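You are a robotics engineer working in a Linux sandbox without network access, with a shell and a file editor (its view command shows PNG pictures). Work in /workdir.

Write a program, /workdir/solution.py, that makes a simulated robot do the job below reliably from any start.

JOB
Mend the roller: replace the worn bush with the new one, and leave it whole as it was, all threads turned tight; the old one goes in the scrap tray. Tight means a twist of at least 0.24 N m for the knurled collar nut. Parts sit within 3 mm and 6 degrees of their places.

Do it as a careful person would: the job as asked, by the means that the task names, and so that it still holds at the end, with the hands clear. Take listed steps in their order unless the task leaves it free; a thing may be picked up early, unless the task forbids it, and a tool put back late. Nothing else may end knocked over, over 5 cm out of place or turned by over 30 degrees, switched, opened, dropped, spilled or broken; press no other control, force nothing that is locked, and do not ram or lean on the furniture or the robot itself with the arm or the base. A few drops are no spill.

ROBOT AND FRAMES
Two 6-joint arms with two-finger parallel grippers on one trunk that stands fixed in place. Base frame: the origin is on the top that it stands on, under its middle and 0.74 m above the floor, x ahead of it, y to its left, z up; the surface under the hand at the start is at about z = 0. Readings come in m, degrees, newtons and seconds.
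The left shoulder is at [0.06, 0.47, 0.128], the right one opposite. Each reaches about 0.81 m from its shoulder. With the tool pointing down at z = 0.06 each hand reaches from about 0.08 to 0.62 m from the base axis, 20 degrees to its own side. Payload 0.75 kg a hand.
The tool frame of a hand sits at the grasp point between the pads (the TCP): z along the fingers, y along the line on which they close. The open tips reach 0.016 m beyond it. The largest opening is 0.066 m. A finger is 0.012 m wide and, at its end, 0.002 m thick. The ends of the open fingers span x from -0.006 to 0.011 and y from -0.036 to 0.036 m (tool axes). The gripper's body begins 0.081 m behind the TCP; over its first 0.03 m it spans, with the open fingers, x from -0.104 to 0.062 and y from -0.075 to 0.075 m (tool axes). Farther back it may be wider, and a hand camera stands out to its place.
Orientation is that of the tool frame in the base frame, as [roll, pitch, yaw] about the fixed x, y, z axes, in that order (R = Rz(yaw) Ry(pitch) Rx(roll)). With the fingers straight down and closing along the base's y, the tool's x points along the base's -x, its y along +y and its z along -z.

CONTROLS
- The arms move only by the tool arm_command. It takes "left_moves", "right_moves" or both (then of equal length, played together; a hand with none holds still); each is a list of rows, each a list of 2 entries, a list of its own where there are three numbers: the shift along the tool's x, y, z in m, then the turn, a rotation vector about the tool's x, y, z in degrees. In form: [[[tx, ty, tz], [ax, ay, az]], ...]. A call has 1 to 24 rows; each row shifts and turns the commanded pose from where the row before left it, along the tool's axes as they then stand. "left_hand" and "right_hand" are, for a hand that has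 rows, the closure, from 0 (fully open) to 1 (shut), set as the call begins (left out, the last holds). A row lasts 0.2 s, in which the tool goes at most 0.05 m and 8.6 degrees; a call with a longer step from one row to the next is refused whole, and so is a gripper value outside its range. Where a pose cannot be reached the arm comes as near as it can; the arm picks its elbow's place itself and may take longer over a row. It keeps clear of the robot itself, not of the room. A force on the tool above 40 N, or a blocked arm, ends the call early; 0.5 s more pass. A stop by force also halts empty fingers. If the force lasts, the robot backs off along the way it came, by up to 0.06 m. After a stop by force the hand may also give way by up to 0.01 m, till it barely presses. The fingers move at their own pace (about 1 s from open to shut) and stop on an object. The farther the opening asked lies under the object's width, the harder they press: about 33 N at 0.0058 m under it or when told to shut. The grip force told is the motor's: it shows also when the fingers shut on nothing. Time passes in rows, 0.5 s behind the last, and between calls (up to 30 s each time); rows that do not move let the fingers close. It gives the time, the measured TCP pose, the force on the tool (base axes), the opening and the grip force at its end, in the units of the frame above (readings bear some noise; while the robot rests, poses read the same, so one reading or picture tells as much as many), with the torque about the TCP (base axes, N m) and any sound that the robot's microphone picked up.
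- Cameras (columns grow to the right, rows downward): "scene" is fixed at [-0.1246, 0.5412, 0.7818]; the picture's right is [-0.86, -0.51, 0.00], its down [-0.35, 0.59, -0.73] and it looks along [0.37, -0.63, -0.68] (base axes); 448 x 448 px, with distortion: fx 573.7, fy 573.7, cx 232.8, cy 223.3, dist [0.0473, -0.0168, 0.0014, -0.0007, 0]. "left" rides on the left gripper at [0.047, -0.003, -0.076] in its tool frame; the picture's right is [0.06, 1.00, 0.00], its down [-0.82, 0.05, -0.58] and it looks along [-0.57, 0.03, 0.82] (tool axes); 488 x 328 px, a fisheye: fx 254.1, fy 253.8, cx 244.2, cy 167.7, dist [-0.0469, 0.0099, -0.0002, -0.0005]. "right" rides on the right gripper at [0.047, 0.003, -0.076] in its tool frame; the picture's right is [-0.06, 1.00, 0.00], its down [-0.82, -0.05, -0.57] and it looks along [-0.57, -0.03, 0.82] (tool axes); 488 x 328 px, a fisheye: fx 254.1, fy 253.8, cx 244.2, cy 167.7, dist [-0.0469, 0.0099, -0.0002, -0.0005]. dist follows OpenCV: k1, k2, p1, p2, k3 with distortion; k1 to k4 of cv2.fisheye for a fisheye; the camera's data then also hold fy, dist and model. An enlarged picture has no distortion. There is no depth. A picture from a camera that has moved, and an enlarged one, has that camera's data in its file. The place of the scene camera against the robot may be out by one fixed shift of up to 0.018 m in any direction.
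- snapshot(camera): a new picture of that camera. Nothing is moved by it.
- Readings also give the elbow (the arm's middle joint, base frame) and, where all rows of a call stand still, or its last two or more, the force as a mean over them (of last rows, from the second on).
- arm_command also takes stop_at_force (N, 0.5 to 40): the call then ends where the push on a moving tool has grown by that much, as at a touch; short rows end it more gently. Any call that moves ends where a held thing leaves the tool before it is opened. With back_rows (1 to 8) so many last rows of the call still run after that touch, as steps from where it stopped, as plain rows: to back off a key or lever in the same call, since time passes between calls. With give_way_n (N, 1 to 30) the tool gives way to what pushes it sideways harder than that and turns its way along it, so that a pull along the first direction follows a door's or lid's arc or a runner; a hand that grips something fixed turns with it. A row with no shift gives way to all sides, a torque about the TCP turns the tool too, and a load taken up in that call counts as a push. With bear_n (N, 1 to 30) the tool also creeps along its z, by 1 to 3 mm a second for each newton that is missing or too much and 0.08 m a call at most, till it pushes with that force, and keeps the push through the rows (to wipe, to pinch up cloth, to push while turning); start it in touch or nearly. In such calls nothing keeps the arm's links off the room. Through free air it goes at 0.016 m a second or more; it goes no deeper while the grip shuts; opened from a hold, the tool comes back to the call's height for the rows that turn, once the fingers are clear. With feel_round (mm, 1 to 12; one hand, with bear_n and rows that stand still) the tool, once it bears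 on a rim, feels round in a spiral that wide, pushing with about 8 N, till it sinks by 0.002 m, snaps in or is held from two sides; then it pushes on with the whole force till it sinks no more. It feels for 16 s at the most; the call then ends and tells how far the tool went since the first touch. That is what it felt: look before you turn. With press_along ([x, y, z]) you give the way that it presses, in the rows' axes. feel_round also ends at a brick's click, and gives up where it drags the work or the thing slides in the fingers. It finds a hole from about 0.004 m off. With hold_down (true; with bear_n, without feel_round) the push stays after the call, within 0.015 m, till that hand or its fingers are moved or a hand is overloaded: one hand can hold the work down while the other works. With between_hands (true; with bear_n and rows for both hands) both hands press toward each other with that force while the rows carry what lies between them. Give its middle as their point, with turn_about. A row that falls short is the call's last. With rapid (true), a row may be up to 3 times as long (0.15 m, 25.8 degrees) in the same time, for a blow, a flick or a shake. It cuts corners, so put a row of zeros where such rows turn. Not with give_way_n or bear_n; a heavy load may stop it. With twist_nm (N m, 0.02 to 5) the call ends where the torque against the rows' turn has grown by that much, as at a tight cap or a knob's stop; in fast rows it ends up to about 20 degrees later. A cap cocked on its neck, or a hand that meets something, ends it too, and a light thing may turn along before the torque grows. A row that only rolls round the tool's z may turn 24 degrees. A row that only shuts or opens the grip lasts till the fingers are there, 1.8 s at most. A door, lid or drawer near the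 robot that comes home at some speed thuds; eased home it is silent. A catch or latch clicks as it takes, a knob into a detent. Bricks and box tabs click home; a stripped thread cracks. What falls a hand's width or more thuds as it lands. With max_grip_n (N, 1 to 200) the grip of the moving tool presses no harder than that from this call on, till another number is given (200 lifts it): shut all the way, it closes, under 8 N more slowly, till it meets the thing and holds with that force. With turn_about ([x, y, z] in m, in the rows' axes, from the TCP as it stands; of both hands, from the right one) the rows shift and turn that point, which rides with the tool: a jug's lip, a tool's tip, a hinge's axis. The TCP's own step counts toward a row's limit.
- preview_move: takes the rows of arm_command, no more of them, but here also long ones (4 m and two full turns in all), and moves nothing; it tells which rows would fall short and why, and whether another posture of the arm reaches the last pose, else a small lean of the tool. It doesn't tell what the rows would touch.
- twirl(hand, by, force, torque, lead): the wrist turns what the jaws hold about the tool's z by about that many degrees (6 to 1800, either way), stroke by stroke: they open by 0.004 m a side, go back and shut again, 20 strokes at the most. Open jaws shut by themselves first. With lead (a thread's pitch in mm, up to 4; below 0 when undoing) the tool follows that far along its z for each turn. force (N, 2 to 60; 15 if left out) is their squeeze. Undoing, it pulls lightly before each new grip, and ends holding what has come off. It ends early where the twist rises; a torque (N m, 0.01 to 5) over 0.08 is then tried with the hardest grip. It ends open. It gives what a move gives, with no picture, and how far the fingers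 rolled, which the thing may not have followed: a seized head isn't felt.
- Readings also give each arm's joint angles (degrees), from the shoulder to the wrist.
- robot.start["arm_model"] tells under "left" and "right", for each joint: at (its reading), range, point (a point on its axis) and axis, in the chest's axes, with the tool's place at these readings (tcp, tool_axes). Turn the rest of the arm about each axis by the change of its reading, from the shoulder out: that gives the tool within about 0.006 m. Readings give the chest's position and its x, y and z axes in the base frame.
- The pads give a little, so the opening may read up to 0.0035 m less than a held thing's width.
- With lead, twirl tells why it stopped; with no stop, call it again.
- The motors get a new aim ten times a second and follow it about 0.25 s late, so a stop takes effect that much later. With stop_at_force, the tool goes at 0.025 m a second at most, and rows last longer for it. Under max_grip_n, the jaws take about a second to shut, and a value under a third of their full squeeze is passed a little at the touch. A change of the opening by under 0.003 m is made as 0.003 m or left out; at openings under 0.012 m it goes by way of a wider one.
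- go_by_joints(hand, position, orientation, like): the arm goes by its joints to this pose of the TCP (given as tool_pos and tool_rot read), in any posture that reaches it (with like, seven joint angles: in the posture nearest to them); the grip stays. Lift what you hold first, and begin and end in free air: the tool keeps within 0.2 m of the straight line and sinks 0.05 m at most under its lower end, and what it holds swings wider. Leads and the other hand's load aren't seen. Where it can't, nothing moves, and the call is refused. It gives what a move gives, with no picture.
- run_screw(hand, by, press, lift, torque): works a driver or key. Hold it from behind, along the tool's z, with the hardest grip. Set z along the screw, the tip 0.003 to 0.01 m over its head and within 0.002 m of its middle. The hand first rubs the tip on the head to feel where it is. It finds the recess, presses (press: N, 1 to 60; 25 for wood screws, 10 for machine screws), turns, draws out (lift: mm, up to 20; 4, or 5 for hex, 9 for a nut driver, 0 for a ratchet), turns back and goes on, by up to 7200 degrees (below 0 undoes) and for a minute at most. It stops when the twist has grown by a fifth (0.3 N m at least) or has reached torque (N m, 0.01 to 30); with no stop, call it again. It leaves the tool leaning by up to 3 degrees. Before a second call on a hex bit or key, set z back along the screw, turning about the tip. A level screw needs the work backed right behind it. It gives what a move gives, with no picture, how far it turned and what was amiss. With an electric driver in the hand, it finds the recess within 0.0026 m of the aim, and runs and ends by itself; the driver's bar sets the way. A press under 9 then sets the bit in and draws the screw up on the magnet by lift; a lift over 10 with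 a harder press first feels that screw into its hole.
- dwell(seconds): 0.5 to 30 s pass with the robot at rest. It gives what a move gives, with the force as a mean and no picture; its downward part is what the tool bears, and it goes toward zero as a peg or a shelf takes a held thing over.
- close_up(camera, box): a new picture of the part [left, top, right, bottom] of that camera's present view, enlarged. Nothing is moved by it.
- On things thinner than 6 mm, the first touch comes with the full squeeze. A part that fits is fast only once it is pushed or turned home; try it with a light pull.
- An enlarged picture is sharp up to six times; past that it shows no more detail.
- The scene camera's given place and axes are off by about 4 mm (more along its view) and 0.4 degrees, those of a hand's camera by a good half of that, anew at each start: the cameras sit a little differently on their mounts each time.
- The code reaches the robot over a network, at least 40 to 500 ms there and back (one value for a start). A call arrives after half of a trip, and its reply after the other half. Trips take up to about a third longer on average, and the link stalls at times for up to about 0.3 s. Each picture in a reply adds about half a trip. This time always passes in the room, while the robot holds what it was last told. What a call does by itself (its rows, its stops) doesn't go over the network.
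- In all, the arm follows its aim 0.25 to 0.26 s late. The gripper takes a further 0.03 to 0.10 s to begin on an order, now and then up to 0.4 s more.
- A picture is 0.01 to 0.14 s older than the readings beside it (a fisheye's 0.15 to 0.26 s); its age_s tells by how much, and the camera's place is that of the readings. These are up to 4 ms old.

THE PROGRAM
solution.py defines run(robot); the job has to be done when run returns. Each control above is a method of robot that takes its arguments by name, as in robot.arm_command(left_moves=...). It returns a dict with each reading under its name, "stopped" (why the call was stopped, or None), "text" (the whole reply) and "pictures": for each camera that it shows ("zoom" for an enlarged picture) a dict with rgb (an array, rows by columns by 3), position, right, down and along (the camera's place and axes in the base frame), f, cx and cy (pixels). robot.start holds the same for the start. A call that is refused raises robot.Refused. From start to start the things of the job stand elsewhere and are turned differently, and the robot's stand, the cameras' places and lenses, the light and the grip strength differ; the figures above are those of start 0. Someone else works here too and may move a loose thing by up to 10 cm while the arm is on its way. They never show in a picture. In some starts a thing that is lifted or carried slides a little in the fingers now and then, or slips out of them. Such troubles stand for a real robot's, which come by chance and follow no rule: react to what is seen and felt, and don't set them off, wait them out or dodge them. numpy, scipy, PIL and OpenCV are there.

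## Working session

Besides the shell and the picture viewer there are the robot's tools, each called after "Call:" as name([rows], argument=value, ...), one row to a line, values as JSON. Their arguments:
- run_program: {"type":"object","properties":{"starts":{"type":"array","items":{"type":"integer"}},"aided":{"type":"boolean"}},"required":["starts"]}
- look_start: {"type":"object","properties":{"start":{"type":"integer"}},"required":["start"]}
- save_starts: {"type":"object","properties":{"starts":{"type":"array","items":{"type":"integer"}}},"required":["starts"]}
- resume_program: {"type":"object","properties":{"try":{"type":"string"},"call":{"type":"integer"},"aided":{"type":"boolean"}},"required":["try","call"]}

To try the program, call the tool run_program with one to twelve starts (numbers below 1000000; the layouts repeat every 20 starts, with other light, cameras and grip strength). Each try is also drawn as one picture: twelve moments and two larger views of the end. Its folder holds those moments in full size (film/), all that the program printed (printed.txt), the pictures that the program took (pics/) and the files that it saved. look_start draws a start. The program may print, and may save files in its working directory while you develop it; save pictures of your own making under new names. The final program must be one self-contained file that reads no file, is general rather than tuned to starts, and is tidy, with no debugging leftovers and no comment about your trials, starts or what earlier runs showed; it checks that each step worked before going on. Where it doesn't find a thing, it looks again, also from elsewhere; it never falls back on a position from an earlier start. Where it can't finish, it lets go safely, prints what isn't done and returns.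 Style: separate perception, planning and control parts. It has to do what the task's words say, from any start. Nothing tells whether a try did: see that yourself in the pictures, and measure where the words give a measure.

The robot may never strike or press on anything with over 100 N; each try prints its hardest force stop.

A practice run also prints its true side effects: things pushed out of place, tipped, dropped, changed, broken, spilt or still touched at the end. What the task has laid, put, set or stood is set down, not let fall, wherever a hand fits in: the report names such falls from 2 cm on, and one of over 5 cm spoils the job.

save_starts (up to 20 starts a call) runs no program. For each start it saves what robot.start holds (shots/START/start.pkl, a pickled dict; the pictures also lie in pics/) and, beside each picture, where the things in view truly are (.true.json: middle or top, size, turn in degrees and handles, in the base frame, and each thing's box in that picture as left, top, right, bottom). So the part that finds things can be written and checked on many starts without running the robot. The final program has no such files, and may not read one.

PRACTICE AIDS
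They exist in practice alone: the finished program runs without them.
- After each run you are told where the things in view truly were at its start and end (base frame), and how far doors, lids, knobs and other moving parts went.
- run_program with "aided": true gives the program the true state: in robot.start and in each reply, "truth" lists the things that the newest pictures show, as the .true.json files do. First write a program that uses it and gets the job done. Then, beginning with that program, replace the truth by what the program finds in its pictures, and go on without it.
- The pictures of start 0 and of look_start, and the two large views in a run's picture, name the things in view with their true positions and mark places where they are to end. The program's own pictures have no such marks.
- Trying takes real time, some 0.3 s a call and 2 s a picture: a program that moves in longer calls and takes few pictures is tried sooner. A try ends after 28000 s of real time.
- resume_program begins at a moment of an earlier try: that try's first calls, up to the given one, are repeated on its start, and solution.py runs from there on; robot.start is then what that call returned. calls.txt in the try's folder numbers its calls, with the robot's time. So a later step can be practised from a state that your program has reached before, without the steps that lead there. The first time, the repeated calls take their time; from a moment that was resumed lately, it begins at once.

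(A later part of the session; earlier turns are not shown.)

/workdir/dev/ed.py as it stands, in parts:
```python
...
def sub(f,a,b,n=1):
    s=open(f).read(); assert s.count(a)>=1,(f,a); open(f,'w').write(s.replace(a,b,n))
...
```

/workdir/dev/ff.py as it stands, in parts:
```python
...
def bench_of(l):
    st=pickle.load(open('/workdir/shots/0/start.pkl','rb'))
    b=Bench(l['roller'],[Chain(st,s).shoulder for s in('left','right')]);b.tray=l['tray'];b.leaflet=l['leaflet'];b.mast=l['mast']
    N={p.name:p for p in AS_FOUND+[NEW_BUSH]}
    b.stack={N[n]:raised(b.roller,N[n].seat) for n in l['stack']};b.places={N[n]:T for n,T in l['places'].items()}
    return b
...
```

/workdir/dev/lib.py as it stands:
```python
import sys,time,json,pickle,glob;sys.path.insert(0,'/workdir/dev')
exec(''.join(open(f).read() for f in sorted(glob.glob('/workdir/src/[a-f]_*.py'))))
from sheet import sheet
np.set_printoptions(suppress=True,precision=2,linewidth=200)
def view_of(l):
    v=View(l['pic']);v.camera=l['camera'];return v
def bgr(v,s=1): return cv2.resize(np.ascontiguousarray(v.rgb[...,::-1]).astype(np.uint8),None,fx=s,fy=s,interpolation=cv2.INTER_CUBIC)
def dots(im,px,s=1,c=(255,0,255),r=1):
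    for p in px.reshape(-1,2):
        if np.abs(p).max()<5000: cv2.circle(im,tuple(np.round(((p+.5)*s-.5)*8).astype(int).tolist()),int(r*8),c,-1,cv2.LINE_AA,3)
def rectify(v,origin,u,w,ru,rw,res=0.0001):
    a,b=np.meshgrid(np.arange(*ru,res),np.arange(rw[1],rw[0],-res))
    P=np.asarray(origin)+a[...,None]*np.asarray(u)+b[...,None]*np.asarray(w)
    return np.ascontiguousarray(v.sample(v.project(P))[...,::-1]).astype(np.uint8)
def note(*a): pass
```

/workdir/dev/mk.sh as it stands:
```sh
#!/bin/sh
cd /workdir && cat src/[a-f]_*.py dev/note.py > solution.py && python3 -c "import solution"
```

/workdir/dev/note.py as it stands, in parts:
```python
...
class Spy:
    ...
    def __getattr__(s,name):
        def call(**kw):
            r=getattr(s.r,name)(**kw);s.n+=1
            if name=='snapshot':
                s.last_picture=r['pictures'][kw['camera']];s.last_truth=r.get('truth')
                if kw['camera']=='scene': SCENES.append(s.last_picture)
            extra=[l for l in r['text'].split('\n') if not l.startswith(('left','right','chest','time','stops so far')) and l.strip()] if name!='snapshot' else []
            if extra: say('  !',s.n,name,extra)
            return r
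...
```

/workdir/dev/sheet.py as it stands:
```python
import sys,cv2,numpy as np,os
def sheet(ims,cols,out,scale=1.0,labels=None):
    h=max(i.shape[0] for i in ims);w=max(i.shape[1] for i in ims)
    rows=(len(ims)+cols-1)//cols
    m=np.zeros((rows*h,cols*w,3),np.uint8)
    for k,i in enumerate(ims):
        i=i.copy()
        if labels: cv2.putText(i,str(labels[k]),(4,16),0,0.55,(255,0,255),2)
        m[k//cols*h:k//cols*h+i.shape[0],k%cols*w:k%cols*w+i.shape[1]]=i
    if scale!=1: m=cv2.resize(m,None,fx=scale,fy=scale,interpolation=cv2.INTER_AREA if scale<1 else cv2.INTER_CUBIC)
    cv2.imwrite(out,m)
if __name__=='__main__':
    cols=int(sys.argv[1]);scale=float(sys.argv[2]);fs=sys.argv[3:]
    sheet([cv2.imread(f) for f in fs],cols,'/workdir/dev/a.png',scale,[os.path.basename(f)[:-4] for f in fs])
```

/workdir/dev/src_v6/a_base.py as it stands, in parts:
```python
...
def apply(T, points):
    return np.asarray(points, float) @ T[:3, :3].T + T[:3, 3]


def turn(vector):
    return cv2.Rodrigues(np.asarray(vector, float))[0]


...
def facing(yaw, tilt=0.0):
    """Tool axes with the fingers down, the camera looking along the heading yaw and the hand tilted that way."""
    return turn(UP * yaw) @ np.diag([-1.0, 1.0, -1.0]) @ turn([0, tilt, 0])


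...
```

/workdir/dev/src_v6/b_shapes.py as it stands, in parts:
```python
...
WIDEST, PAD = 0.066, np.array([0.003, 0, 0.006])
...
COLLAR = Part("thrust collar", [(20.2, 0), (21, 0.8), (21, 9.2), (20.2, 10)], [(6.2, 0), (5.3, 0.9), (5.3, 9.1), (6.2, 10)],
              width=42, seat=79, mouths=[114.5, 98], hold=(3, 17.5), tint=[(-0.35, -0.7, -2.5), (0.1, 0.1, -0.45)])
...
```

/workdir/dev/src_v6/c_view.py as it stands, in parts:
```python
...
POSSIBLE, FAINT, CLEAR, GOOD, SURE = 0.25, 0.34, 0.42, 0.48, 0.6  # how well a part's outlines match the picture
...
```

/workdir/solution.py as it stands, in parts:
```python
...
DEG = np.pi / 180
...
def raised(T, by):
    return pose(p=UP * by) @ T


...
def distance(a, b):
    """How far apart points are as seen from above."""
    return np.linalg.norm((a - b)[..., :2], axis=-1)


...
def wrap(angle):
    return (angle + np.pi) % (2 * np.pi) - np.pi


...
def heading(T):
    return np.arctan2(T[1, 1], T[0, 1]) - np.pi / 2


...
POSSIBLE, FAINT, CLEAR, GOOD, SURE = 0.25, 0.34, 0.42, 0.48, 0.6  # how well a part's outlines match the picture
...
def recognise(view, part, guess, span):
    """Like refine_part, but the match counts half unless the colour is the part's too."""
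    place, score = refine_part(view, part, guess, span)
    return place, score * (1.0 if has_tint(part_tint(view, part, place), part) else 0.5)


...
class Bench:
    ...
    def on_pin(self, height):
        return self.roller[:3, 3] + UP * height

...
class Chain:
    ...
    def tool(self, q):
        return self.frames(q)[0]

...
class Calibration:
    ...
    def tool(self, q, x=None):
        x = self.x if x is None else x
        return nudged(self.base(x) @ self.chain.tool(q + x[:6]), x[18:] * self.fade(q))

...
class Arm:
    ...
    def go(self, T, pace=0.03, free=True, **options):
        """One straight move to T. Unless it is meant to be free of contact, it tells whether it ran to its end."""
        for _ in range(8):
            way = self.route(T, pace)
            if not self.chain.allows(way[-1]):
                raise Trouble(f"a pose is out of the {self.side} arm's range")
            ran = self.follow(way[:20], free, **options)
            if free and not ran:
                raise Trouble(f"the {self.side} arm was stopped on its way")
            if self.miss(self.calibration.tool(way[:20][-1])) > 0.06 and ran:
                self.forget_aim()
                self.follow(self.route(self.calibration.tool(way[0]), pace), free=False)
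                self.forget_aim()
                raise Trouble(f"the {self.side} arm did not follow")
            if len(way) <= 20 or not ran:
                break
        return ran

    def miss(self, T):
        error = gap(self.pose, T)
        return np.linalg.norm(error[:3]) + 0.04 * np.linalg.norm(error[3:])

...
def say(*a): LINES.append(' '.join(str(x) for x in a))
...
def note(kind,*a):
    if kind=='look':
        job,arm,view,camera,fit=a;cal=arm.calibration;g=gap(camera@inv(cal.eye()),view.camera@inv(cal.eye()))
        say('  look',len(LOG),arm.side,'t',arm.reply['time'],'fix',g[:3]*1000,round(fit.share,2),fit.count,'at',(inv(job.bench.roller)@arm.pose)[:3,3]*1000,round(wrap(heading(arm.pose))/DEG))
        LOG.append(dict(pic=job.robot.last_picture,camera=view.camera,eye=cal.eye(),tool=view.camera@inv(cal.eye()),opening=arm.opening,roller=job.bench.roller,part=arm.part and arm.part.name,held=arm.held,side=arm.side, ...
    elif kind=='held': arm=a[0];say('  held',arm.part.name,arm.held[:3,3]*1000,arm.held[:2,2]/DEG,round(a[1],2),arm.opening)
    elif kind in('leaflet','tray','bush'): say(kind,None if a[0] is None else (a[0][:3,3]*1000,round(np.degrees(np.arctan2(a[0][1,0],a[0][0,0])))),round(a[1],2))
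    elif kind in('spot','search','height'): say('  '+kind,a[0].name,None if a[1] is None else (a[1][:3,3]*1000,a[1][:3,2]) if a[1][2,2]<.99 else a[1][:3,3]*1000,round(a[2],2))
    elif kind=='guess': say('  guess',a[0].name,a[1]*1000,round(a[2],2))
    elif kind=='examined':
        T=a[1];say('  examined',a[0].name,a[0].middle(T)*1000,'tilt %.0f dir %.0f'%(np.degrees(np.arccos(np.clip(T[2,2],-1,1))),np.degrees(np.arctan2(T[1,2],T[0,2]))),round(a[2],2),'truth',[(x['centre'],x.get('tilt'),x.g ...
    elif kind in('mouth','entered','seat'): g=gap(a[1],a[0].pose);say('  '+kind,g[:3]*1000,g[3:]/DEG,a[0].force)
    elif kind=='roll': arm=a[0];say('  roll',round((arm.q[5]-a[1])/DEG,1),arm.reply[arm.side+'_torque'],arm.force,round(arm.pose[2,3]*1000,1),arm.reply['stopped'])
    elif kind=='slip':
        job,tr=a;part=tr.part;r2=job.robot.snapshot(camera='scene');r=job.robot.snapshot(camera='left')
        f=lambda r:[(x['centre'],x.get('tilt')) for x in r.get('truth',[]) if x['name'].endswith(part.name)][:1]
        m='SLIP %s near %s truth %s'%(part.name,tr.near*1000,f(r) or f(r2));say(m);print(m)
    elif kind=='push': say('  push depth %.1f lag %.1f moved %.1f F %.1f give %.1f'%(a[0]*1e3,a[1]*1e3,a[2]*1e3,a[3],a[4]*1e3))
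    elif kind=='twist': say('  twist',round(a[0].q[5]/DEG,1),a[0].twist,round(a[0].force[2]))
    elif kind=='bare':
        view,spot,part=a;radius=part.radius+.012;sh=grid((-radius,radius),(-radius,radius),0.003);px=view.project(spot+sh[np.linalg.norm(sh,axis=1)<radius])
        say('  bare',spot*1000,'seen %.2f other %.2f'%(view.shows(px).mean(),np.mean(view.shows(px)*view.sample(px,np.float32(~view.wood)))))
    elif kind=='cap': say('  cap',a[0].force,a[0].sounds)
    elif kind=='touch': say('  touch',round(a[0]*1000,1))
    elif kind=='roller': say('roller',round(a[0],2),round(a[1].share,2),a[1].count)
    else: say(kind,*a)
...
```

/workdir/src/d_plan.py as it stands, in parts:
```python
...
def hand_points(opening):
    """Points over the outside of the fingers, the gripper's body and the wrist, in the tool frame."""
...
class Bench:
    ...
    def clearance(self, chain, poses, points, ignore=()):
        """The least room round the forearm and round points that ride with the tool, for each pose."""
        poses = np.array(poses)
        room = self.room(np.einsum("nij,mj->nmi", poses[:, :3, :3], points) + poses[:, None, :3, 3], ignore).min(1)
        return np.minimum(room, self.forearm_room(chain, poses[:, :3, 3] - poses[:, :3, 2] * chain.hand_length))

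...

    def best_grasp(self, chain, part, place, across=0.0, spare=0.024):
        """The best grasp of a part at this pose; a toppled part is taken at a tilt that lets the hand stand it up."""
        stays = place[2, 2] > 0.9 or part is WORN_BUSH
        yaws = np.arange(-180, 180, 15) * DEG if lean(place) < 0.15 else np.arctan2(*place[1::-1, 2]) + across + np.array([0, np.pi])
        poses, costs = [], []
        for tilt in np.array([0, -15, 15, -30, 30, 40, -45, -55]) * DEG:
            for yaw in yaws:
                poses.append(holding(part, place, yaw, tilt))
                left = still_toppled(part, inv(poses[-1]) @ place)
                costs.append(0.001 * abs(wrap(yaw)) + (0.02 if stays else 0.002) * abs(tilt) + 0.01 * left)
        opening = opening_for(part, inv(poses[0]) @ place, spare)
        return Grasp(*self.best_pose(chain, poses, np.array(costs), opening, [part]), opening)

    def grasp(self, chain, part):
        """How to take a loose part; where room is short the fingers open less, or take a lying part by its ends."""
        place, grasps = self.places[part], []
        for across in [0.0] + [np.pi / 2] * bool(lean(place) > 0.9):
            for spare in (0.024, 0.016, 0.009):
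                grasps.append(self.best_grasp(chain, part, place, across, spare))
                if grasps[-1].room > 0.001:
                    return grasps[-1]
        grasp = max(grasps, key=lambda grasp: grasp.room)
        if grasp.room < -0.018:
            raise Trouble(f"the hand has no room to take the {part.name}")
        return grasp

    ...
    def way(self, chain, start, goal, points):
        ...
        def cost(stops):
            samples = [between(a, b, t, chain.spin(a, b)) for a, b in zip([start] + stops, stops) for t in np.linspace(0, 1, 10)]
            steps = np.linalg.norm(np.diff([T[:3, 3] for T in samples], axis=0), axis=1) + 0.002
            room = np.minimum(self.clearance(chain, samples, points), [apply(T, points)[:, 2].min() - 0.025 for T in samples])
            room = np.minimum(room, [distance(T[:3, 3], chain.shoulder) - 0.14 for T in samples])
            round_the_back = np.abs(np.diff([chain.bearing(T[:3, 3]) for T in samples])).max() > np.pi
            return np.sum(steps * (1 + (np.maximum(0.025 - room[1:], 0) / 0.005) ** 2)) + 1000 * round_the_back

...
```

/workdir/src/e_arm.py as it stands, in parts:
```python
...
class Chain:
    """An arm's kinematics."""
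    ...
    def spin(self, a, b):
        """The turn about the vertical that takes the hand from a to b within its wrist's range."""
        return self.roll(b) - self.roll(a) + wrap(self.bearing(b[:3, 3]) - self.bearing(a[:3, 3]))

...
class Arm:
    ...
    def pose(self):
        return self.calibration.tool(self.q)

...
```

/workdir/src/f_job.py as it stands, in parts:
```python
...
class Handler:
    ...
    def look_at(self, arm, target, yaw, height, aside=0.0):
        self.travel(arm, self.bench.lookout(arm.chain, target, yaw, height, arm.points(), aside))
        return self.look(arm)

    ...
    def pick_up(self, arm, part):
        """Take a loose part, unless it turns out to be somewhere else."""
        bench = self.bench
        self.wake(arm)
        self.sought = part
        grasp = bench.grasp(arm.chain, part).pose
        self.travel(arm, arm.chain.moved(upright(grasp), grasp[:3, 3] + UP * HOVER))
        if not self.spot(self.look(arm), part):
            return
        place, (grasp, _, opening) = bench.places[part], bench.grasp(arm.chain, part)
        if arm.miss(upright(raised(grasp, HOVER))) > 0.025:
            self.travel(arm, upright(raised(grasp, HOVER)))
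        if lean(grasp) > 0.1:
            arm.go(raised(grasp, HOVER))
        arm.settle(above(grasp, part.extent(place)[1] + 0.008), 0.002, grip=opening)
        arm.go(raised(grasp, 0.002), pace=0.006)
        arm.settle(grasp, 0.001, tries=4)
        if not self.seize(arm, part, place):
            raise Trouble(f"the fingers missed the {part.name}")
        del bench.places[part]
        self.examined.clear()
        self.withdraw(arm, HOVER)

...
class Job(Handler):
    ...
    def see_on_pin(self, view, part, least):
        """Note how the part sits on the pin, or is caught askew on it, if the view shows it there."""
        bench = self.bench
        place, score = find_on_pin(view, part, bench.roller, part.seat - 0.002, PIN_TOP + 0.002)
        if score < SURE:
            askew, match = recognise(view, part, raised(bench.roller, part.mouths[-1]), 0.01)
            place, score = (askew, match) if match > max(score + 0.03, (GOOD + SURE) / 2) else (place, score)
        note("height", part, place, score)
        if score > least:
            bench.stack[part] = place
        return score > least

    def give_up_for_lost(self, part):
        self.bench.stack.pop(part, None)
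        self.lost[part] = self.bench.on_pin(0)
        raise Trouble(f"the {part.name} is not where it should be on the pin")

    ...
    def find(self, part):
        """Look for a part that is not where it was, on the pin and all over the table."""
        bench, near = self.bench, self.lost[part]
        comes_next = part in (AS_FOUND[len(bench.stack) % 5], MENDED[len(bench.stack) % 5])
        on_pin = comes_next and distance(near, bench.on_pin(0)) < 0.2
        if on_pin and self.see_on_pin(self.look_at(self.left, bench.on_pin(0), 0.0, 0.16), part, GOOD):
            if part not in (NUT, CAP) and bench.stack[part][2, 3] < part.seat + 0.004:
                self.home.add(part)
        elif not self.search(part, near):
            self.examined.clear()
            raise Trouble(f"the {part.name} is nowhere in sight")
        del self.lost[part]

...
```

View /workdir/dev/a.png

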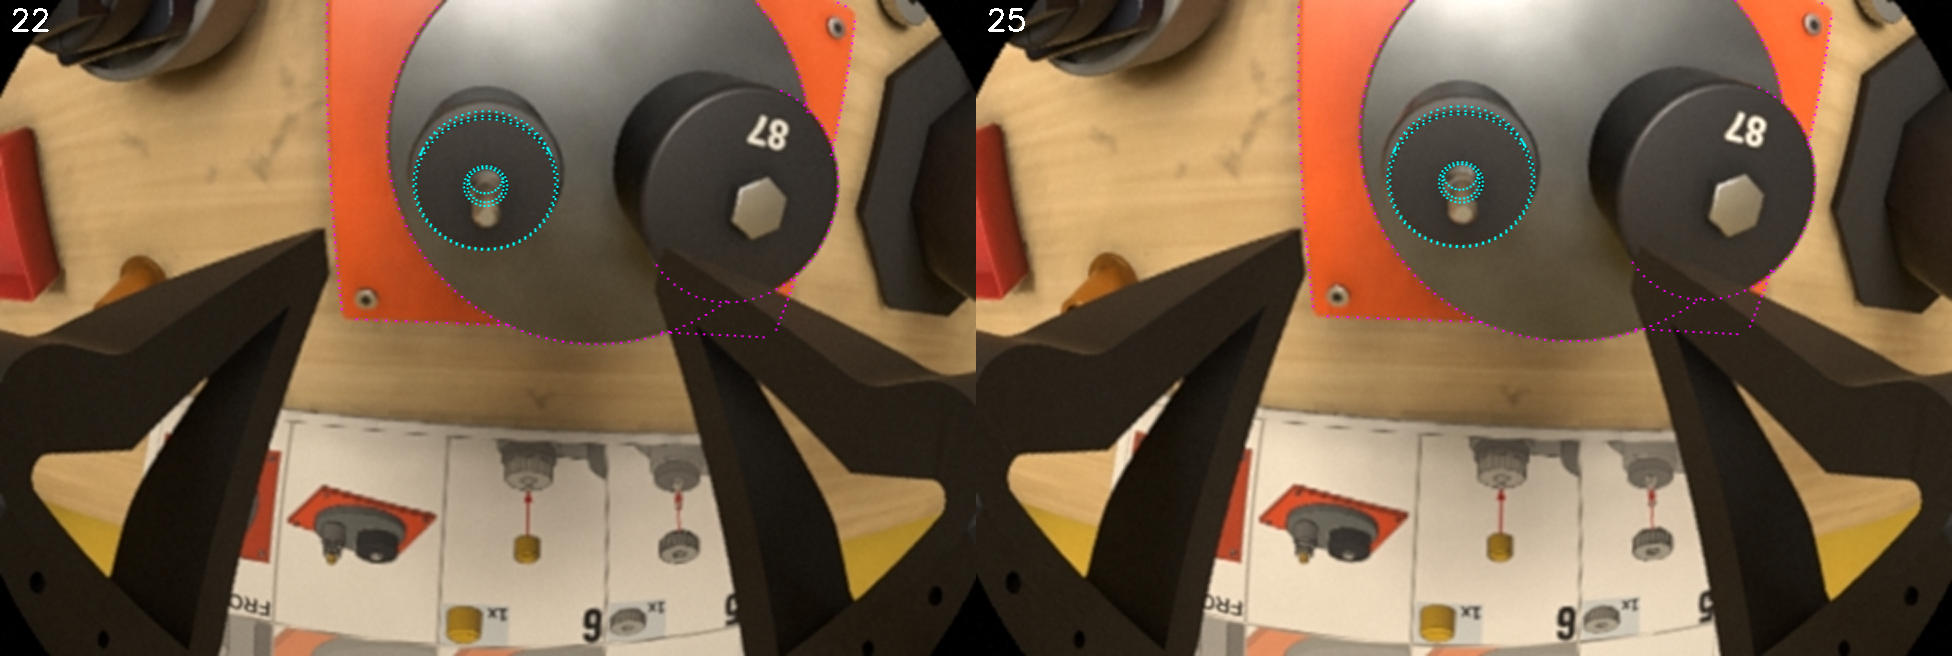

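```bash
cd /workdir; cat dev/ed.py; cat > /tmp/e1.py <<'EOF'
exec(open('/workdir/dev/ed.py').read())
sub(F,"askew, match = recognise(view, part, raised(bench.roller, part.mouths[-1]), 0.01)",
      "askew, match = recognise(view, part, raised(bench.roller, part.mouths[-1]), part.inner[1, 0] - 0.004)")
sub(F,"""        on_pin = comes_next and distance(near, bench.on_pin(0)) < 0.2
        if on_pin and self.see_on_pin(self.look_at(self.left, bench.on_pin(0), 0.0, 0.16), part, GOOD):
""","""        views = (self.look_at(self.left, bench.on_pin(0), yaw * DEG, 0.16) for yaw in (0, -70))
        if comes_next and distance(near, bench.on_pin(0)) < 0.2 and all(self.see_on_pin(view, part, GOOD) for view in views):
""")
sub(E,"""            if self.miss(self.calibration.tool(way[:20][-1])) > 0.06 and ran:
""","""            if self.miss(self.calibration.tool(way[:20][-1])) > 0.06 and ran:
                note("unfollowed", self, way, T)
""")
sub(N,"    elif kind=='cap':","""    elif kind=='unfollowed':
        arm,way,T=a;f=lambda T:(T[:3,3]*1000,round(wrap(heading(T))/DEG));say('  unfollowed from',f(arm.calibration.tool(way[0])),'to',f(arm.calibration.tool(way[:20][-1])),'goal',f(T),'now',f(arm.pose),len(way),'q',arm.q/DEG,'want',way[:20][-1]/DEG,arm.force,arm.reply['text'])
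    elif kind=='cap':""")
EOF
python3 /tmp/e1.py; grep -n "inner\[1, 0\]" src/f_job.py; python3 - <<'EOF'
import sys;sys.path.insert(0,'/workdir')
import solution as s
for p in s.AS_FOUND: print(p.name,p.inner[1,0])
EOF
```

```text
import os;os.chdir('/workdir')
def sub(f,a,b,n=1):
    s=open(f).read(); assert s.count(a)>=1,(f,a); open(f,'w').write(s.replace(a,b,n))
def cut(f,a,b,new):
    s=open(f).read(); i=s.index(a); j=s.index(b,i) if b else len(s); open(f,'w').write(s[:i]+new+s[j:])
A='src/a_base.py';B='src/b_shapes.py';C='src/c_view.py';E='src/e_arm.py';D='src/d_plan.py';F='src/f_job.py';N='dev/note.py'
314:            askew, match = recognise(view, part, raised(bench.roller, part.mouths[-1]), part.inner[1, 0] - 0.004)
worn bush 0.010150000000000001
steel sleeve 0.0143
thrust collar 0.0053
collar nut 0.00525
grease nipple cap 0.004200000000000001
```

```bash
cd /workdir; cat > /tmp/e1.py <<'EOF'
exec(open('/workdir/dev/ed.py').read())
sub(F,"""        views = (self.look_at(self.left, bench.on_pin(0), yaw * DEG, 0.16) for yaw in (0, -70))
        if comes_next and distance(near, bench.on_pin(0)) < 0.2 and all(self.see_on_pin(view, part, GOOD) for view in views):
""","""        if comes_next and distance(near, bench.on_pin(0)) < 0.2 and self.is_on_pin(part):
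""")
sub(F,"""    def give_up_for_lost(self, part):""","""    def is_on_pin(self, part):
        \"\"\"Whether a lost part shows on the pin from two sides.\"\"\"
        for yaw, least in ((0, GOOD), (-70, FAINT)):
            if not self.see_on_pin(self.look_at(self.left, self.bench.on_pin(0), yaw * DEG, 0.16), part, least):
                self.bench.stack.pop(part, None)
                return False
        return True

    def give_up_for_lost(self, part):""")
EOF
python3 /tmp/e1.py; sh dev/mk.sh
```

```text
(no output)
```

Call:
run_program(starts=[176,201], aided=true)

```text
start 176: the program ran to its end; ended at 1087 s after 531 calls; force stops 0; side effects: none; picture: runs/042_start176/film.png
truly, at the start (base frame, m): new bush middle [0.068, -0.096, 0.022], turned -116.0 degrees; steel sleeve middle [0.09, 0.1, 0.058], turned -90.0 degrees; thrust collar middle [0.09, 0.1, 0.084], turned -90.0 degrees; knurled collar nut middle [0.09, 0.1, 0.097], turned -90.0 degrees; grease nipple cap middle [0.09, 0.1, 0.113], turned -90.0 degrees; scrap tray top [0.11, -0.25, 0.004], turned -93.0 degrees; roller leaflet middle [0.319, 0.134, 0.133], turned -84.0 degrees; scrap tray middle [0.11, -0.25, 0.018], turned -93.0 degrees
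truly, at the end (base frame, m): new bush middle [0.09, 0.1, 0.056], turned -86.0 degrees; steel sleeve middle [0.09, 0.101, 0.058], turned -85.0 degrees; thrust collar middle [0.09, 0.1, 0.084], turned -86.0 degrees; knurled collar nut middle [0.09, 0.1, 0.097], turned 99.0 degrees; grease nipple cap middle [0.09, 0.1, 0.113], turned -90.0 degrees; worn bush middle [0.11, -0.248, 0.026], turned -46.0 degrees; scrap tray top [0.11, -0.25, 0.004], turned -93.0 degrees; roller leaflet middle [0.319, 0.134, 0.133], turned -84.0 degrees; scrap tray middle [0.11, -0.25, 0.018], turned -93.0 degrees
Trouble: the worn bush slipped from the left hand.
SLIP worn bush near [140.3  39.5 166.5] truth [([0.144, 0.04, 0.034], 0)]
The roller is mended and the worn bush is in the scrap tray.
cpu 108 pics 90

start 201: the program ran to its end; ended at 1120 s after 519 calls; force stops 0; side effects: none; picture: runs/042_start201/film.png
truly, at the start (base frame, m): new bush middle [0.175, -0.054, 0.022], turned 128.0 degrees; steel sleeve middle [0.09, 0.15, 0.058], turned -90.0 degrees; thrust collar middle [0.09, 0.15, 0.084], turned -90.0 degrees; knurled collar nut middle [0.09, 0.15, 0.097], turned -90.0 degrees; grease nipple cap middle [0.09, 0.15, 0.113], turned -90.0 degrees; scrap tray top [0.11, -0.2, 0.004], turned -93.0 degrees; roller leaflet middle [0.366, 0.134, 0.133], turned -92.0 degrees
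truly, at the end (base frame, m): steel sleeve middle [0.09, 0.151, 0.058], turned -84.0 degrees; thrust collar middle [0.089, 0.15, 0.084], turned -90.0 degrees; knurled collar nut middle [0.09, 0.15, 0.097], turned 102.0 degrees; grease nipple cap middle [0.09, 0.15, 0.113], turned -90.0 degrees; worn bush middle [0.109, -0.199, 0.026], turned -85.0 degrees; scrap tray top [0.11, -0.2, 0.004], turned -93.0 degrees; roller leaflet middle [0.366, 0.134, 0.133], turned -92.0 degrees; scrap tray middle [0.11, -0.2, 0.018], turned -93.0 degrees
Trouble: the steel sleeve slipped from the left hand.
SLIP steel sleeve near [-141.2  219.6  127. ] truth [([-0.149, 0.209, 0.02], 0)]
The roller is mended and the worn bush is in the scrap tray.
cpu 96 pics 89
```

```bash
cd /workdir; cp solution.py /tmp/sol_keep.py; cat > solution.py <<'EOF'
def run(robot):
    print(robot.start["text"])
    robot.snapshot(camera="scene")
EOF
```

```text
(no output)
```

Call:
resume_program(try="041_start176", call=354, aided=true)

```text
start 176: the program ran to its end; ended at 743 s after 1 calls; force stops 0; side effects: none; picture: runs/043_start176/film.png
truly, at the start (base frame, m): new bush middle [0.068, -0.096, 0.022], turned -116.0 degrees; steel sleeve middle [0.09, 0.1, 0.058], turned -90.0 degrees; thrust collar middle [0.09, 0.1, 0.084], turned -90.0 degrees; knurled collar nut middle [0.09, 0.1, 0.097], turned -90.0 degrees; grease nipple cap middle [0.09, 0.1, 0.113], turned -90.0 degrees; scrap tray top [0.11, -0.25, 0.004], turned -93.0 degrees; roller leaflet middle [0.319, 0.134, 0.133], turned -84.0 degrees; scrap tray middle [0.11, -0.25, 0.018], turned -93.0 degrees
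truly, at the end (base frame, m): new bush middle [0.09, 0.1, 0.056], turned -86.0 degrees; steel sleeve middle [0.089, 0.1, 0.058], turned -88.0 degrees; knurled collar nut middle [-0.064, 0.251, 0.008], turned 135.0 degrees; worn bush middle [0.111, -0.247, 0.026], turned -86.0 degrees; scrap tray top [0.11, -0.25, 0.004], turned -93.0 degrees; scrap tray middle [0.11, -0.25, 0.018], turned -93.0 degrees; roller leaflet middle [0.319, 0.134, 0.133], turned -84.0 degrees
time: 742.9
left_tool_pos: [-0.131, 0.089, 0.0727]
left_tool_rot: [-178.2, -0.6, 150.1]
left_wrist_force: [-1.5, -4.3, -1.0]
left_torque: [0.09, -0.01, 0.03]
left_opening: 0.065
left_finger_force: 0.2
left_joint angles: [116.3, 17.4, 0.0, 97.0, 0.9, 63.8, 86.0]
left_elbow: [-0.0049, 0.339, 0.396]
left hand out of reach, approached as far as the arm can: row 2 (row 2: the arm would meet the robot's body; short by 0.002 m and 6.0 degrees)
right_tool_pos: [0.2517, -0.4274, 0.329]
right_tool_rot: [178.5, -3.1, 177.7]
right_wrist_force: [0.3, -0.4, -0.2]
right_torque: [0.02, 0.04, 0.01]
right_opening: 0.066
right_finger_force: 0.0
right_joint angles: [10.3, -25.6, 0.0, 95.3, 2.4, 113.0, 13.5]
right_elbow: [-0.0142, -0.4839, 0.424]
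left joints allow a turn about the tool's z of: [0.0, -90.0]
chest position: [0.0001, -0.0001, 0.1281]
chest axes: [[1.0, 0.0, 0.0], [0.0, 1.0, 0.0], [0.0, 0.0, 1.0]]
```

```bash
cd /workdir; cat > /tmp/e1.py <<'EOF'
exec(open('/workdir/dev/ed.py').read())
sub(D,'''    def best_grasp(self, chain, part, place, across=0.0, spare=0.024):
        """The best grasp of a part at this pose; a toppled part is taken at a tilt that lets the hand stand it up."""
''','''    def best_grasp(self, chain, part, place, across=0.0, spare=0.024, hand=None):
        """The best grasp of a part at this pose; a hand that is already over it would rather not turn.

        A toppled part is taken at a tilt that lets the hand stand it up.
        """
''')
sub(D,'''                costs.append(0.001 * abs(wrap(yaw)) + (0.02''','''                turning = abs(wrap(yaw)) if hand is None else 3 * abs(chain.spin(hand, poses[-1]))
                costs.append(0.001 * turning + (0.02''')
sub(D,"def grasp(self, chain, part):","def grasp(self, chain, part, hand=None):")
sub(D,"self.best_grasp(chain, part, place, across, spare))","self.best_grasp(chain, part, place, across, spare, hand))")
sub(F,"place, (grasp, _, opening) = bench.places[part], bench.grasp(arm.chain, part)","place, (grasp, _, opening) = bench.places[part], bench.grasp(arm.chain, part, arm.pose)")
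sub(D,'''for t in np.linspace(0, 1, 10)]
            steps = np.linalg.norm(np.diff([T[:3, 3] for T in samples], axis=0), axis=1) + 0.002
            room = np.minimum(self.clearance(chain, samples, points), [apply(T, points)[:, 2].min() - 0.025 for T in samples])
''','''for t in np.linspace(0, 1, 12)]
            swept = np.array([apply(T, points) for T in samples])
            steps = np.linalg.norm(np.diff(swept, axis=0), axis=2).mean(1) + 0.002
            room = np.minimum(self.clearance(chain, samples, points), swept[..., 2].min(1) - 0.025)
''')
sub(N,"if not l.startswith(('left','right','chest','time','stops so far')) and l.strip()]","if (not l.startswith(('left','right','chest','time','stops so far')) or 'out of reach' in l) and l.strip()]")
EOF
python3 /tmp/e1.py; sh dev/mk.sh; cat dev/ff.py | head -40
```

```text
from lib import *
def bench_of(l):
    st=pickle.load(open('/workdir/shots/0/start.pkl','rb'))
    b=Bench(l['roller'],[Chain(st,s).shoulder for s in('left','right')]);b.tray=l['tray'];b.leaflet=l['leaflet'];b.mast=l['mast']
    N={p.name:p for p in AS_FOUND+[NEW_BUSH]}
    b.stack={N[n]:raised(b.roller,N[n].seat) for n in l['stack']};b.places={N[n]:T for n,T in l['places'].items()}
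    return b
def v_of(l):
    v=View(l['pic']);v.camera=l['eye'];v.hide_fingers(l['eye'],l['opening']);v.camera=l['camera'];return v
def desc(part,T,s): return '%s tilt %.0f dir %.0f score %.2f'%(part.middle(T)*1000,np.degrees(np.arccos(np.clip(T[2,2],-1,1))),np.degrees(np.arctan2(T[1,2],T[0,2])),s)
def draw(v,part,T,s=1.5):
    im=bgr(v,s);dots(im,v.project(apply(T,part_edges(part,(inv(T)@v.camera)[:3,3]).points)),s,(0,255,0),.6);return im
if __name__=='__main__':
    ims=[]
    LOG,_=pickle.load(open('/workdir/runs/025_start5/log.pkl','rb'));b=bench_of(LOG[41])
    t=time.time();G=search_fallen(v_of(LOG[41]),WORN_BUSH,b);print(time.time()-t)
    for g in sorted(G,key=lambda g:-g[1])[:4]: print(desc(WORN_BUSH,*g))
    V=[v_of(LOG[i]) for i in (41,43)]
    t=time.time();T,s=fit_fallen(V,WORN_BUSH,np.array([.31,.085,.03]),b);print(time.time()-t,desc(WORN_BUSH,T,s))
    ims+=[draw(v,WORN_BUSH,T) for v in V]
    LOG,_=pickle.load(open('/workdir/runs/025_start4/log.pkl','rb'))
    L=open('/workdir/runs/025_start4/notes.txt').read().split('SLIP steel')[1].split('\n');i=[int(l.split()[1]) for l in L if l.startswith('  look')][1]
    b=bench_of(LOG[i]);G=search_fallen(v_of(LOG[i]),SLEEVE,b)
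    for g in sorted(G,key=lambda g:-g[1])[:4]: print(desc(SLEEVE,*g))
    V=[v_of(LOG[k]) for k in (i-1,i)]
    T,s=fit_fallen(V,SLEEVE,np.array([.07,.19,.03]),b);print(desc(SLEEVE,T,s))
    ims+=[draw(v,SLEEVE,T) for v in V]
    cv2.imwrite('a.png',np.vstack([np.hstack(ims[:2]),np.hstack(ims[2:])]))
```

```bash
cd /workdir/dev; head -20 lib.py; cat > w1.py <<'EOF'
from ff import *
LOG,_=pickle.load(open('/workdir/runs/041_start176/log.pkl','rb'));l=LOG[68];b=bench_of(l)
st=pickle.load(open('/workdir/shots/16/start.pkl','rb'));ch=Chain(st,'left');b.shoulders=[Chain(st,s).shoulder for s in('left','right')]
a=l['tool'];g=pose(facing(90*DEG),a[:3,3]);t=time.time()
for T in b.way(ch,a,g,hand_points(WIDEST)): print(T[:3,3]*1000,round(wrap(heading(T))/DEG))
print(time.time()-t)
b.places[COLLAR]=pose(p=[-.1303,.0893,0])
for h in (None,a):
    G=b.grasp(ch,COLLAR,h);print(round(wrap(heading(G.pose))/DEG),G.room)
EOF
python3 w1.py
```

```text
import sys,time,json,pickle,glob;sys.path.insert(0,'/workdir/dev')
exec(''.join(open(f).read() for f in sorted(glob.glob('/workdir/src/[a-f]_*.py'))))
from sheet import sheet
np.set_printoptions(suppress=True,precision=2,linewidth=200)
def view_of(l):
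    v=View(l['pic']);v.camera=l['camera'];return v
def bgr(v,s=1): return cv2.resize(np.ascontiguousarray(v.rgb[...,::-1]).astype(np.uint8),None,fx=s,fy=s,interpolation=cv2.INTER_CUBIC)
def dots(im,px,s=1,c=(255,0,255),r=1):
    for p in px.reshape(-1,2):
        if np.abs(p).max()<5000: cv2.circle(im,tuple(np.round(((p+.5)*s-.5)*8).astype(int).tolist()),int(r*8),c,-1,cv2.LINE_AA,3)
def rectify(v,origin,u,w,ru,rw,res=0.0001):
    a,b=np.meshgrid(np.arange(*ru,res),np.arange(rw[1],rw[0],-res))
    P=np.asarray(origin)+a[...,None]*np.asarray(u)+b[...,None]*np.asarray(w)
    return np.ascontiguousarray(v.sample(v.project(P))[...,::-1]).astype(np.uint8)
def note(*a): pass
[-129.2    89.87  100.  ] 30
[-46.84 255.16 100.  ] 30
[-46.84 255.16 100.  ] 30
[-46.84 255.16 100.  ] 30
[-46.84 255.16 100.  ] 30
[-129.2    89.87  100.  ] 90
[-129.2    89.87   71.71] 90
0.44728994369506836
90 0.018553692714076662
30 0.013790036094750178
```

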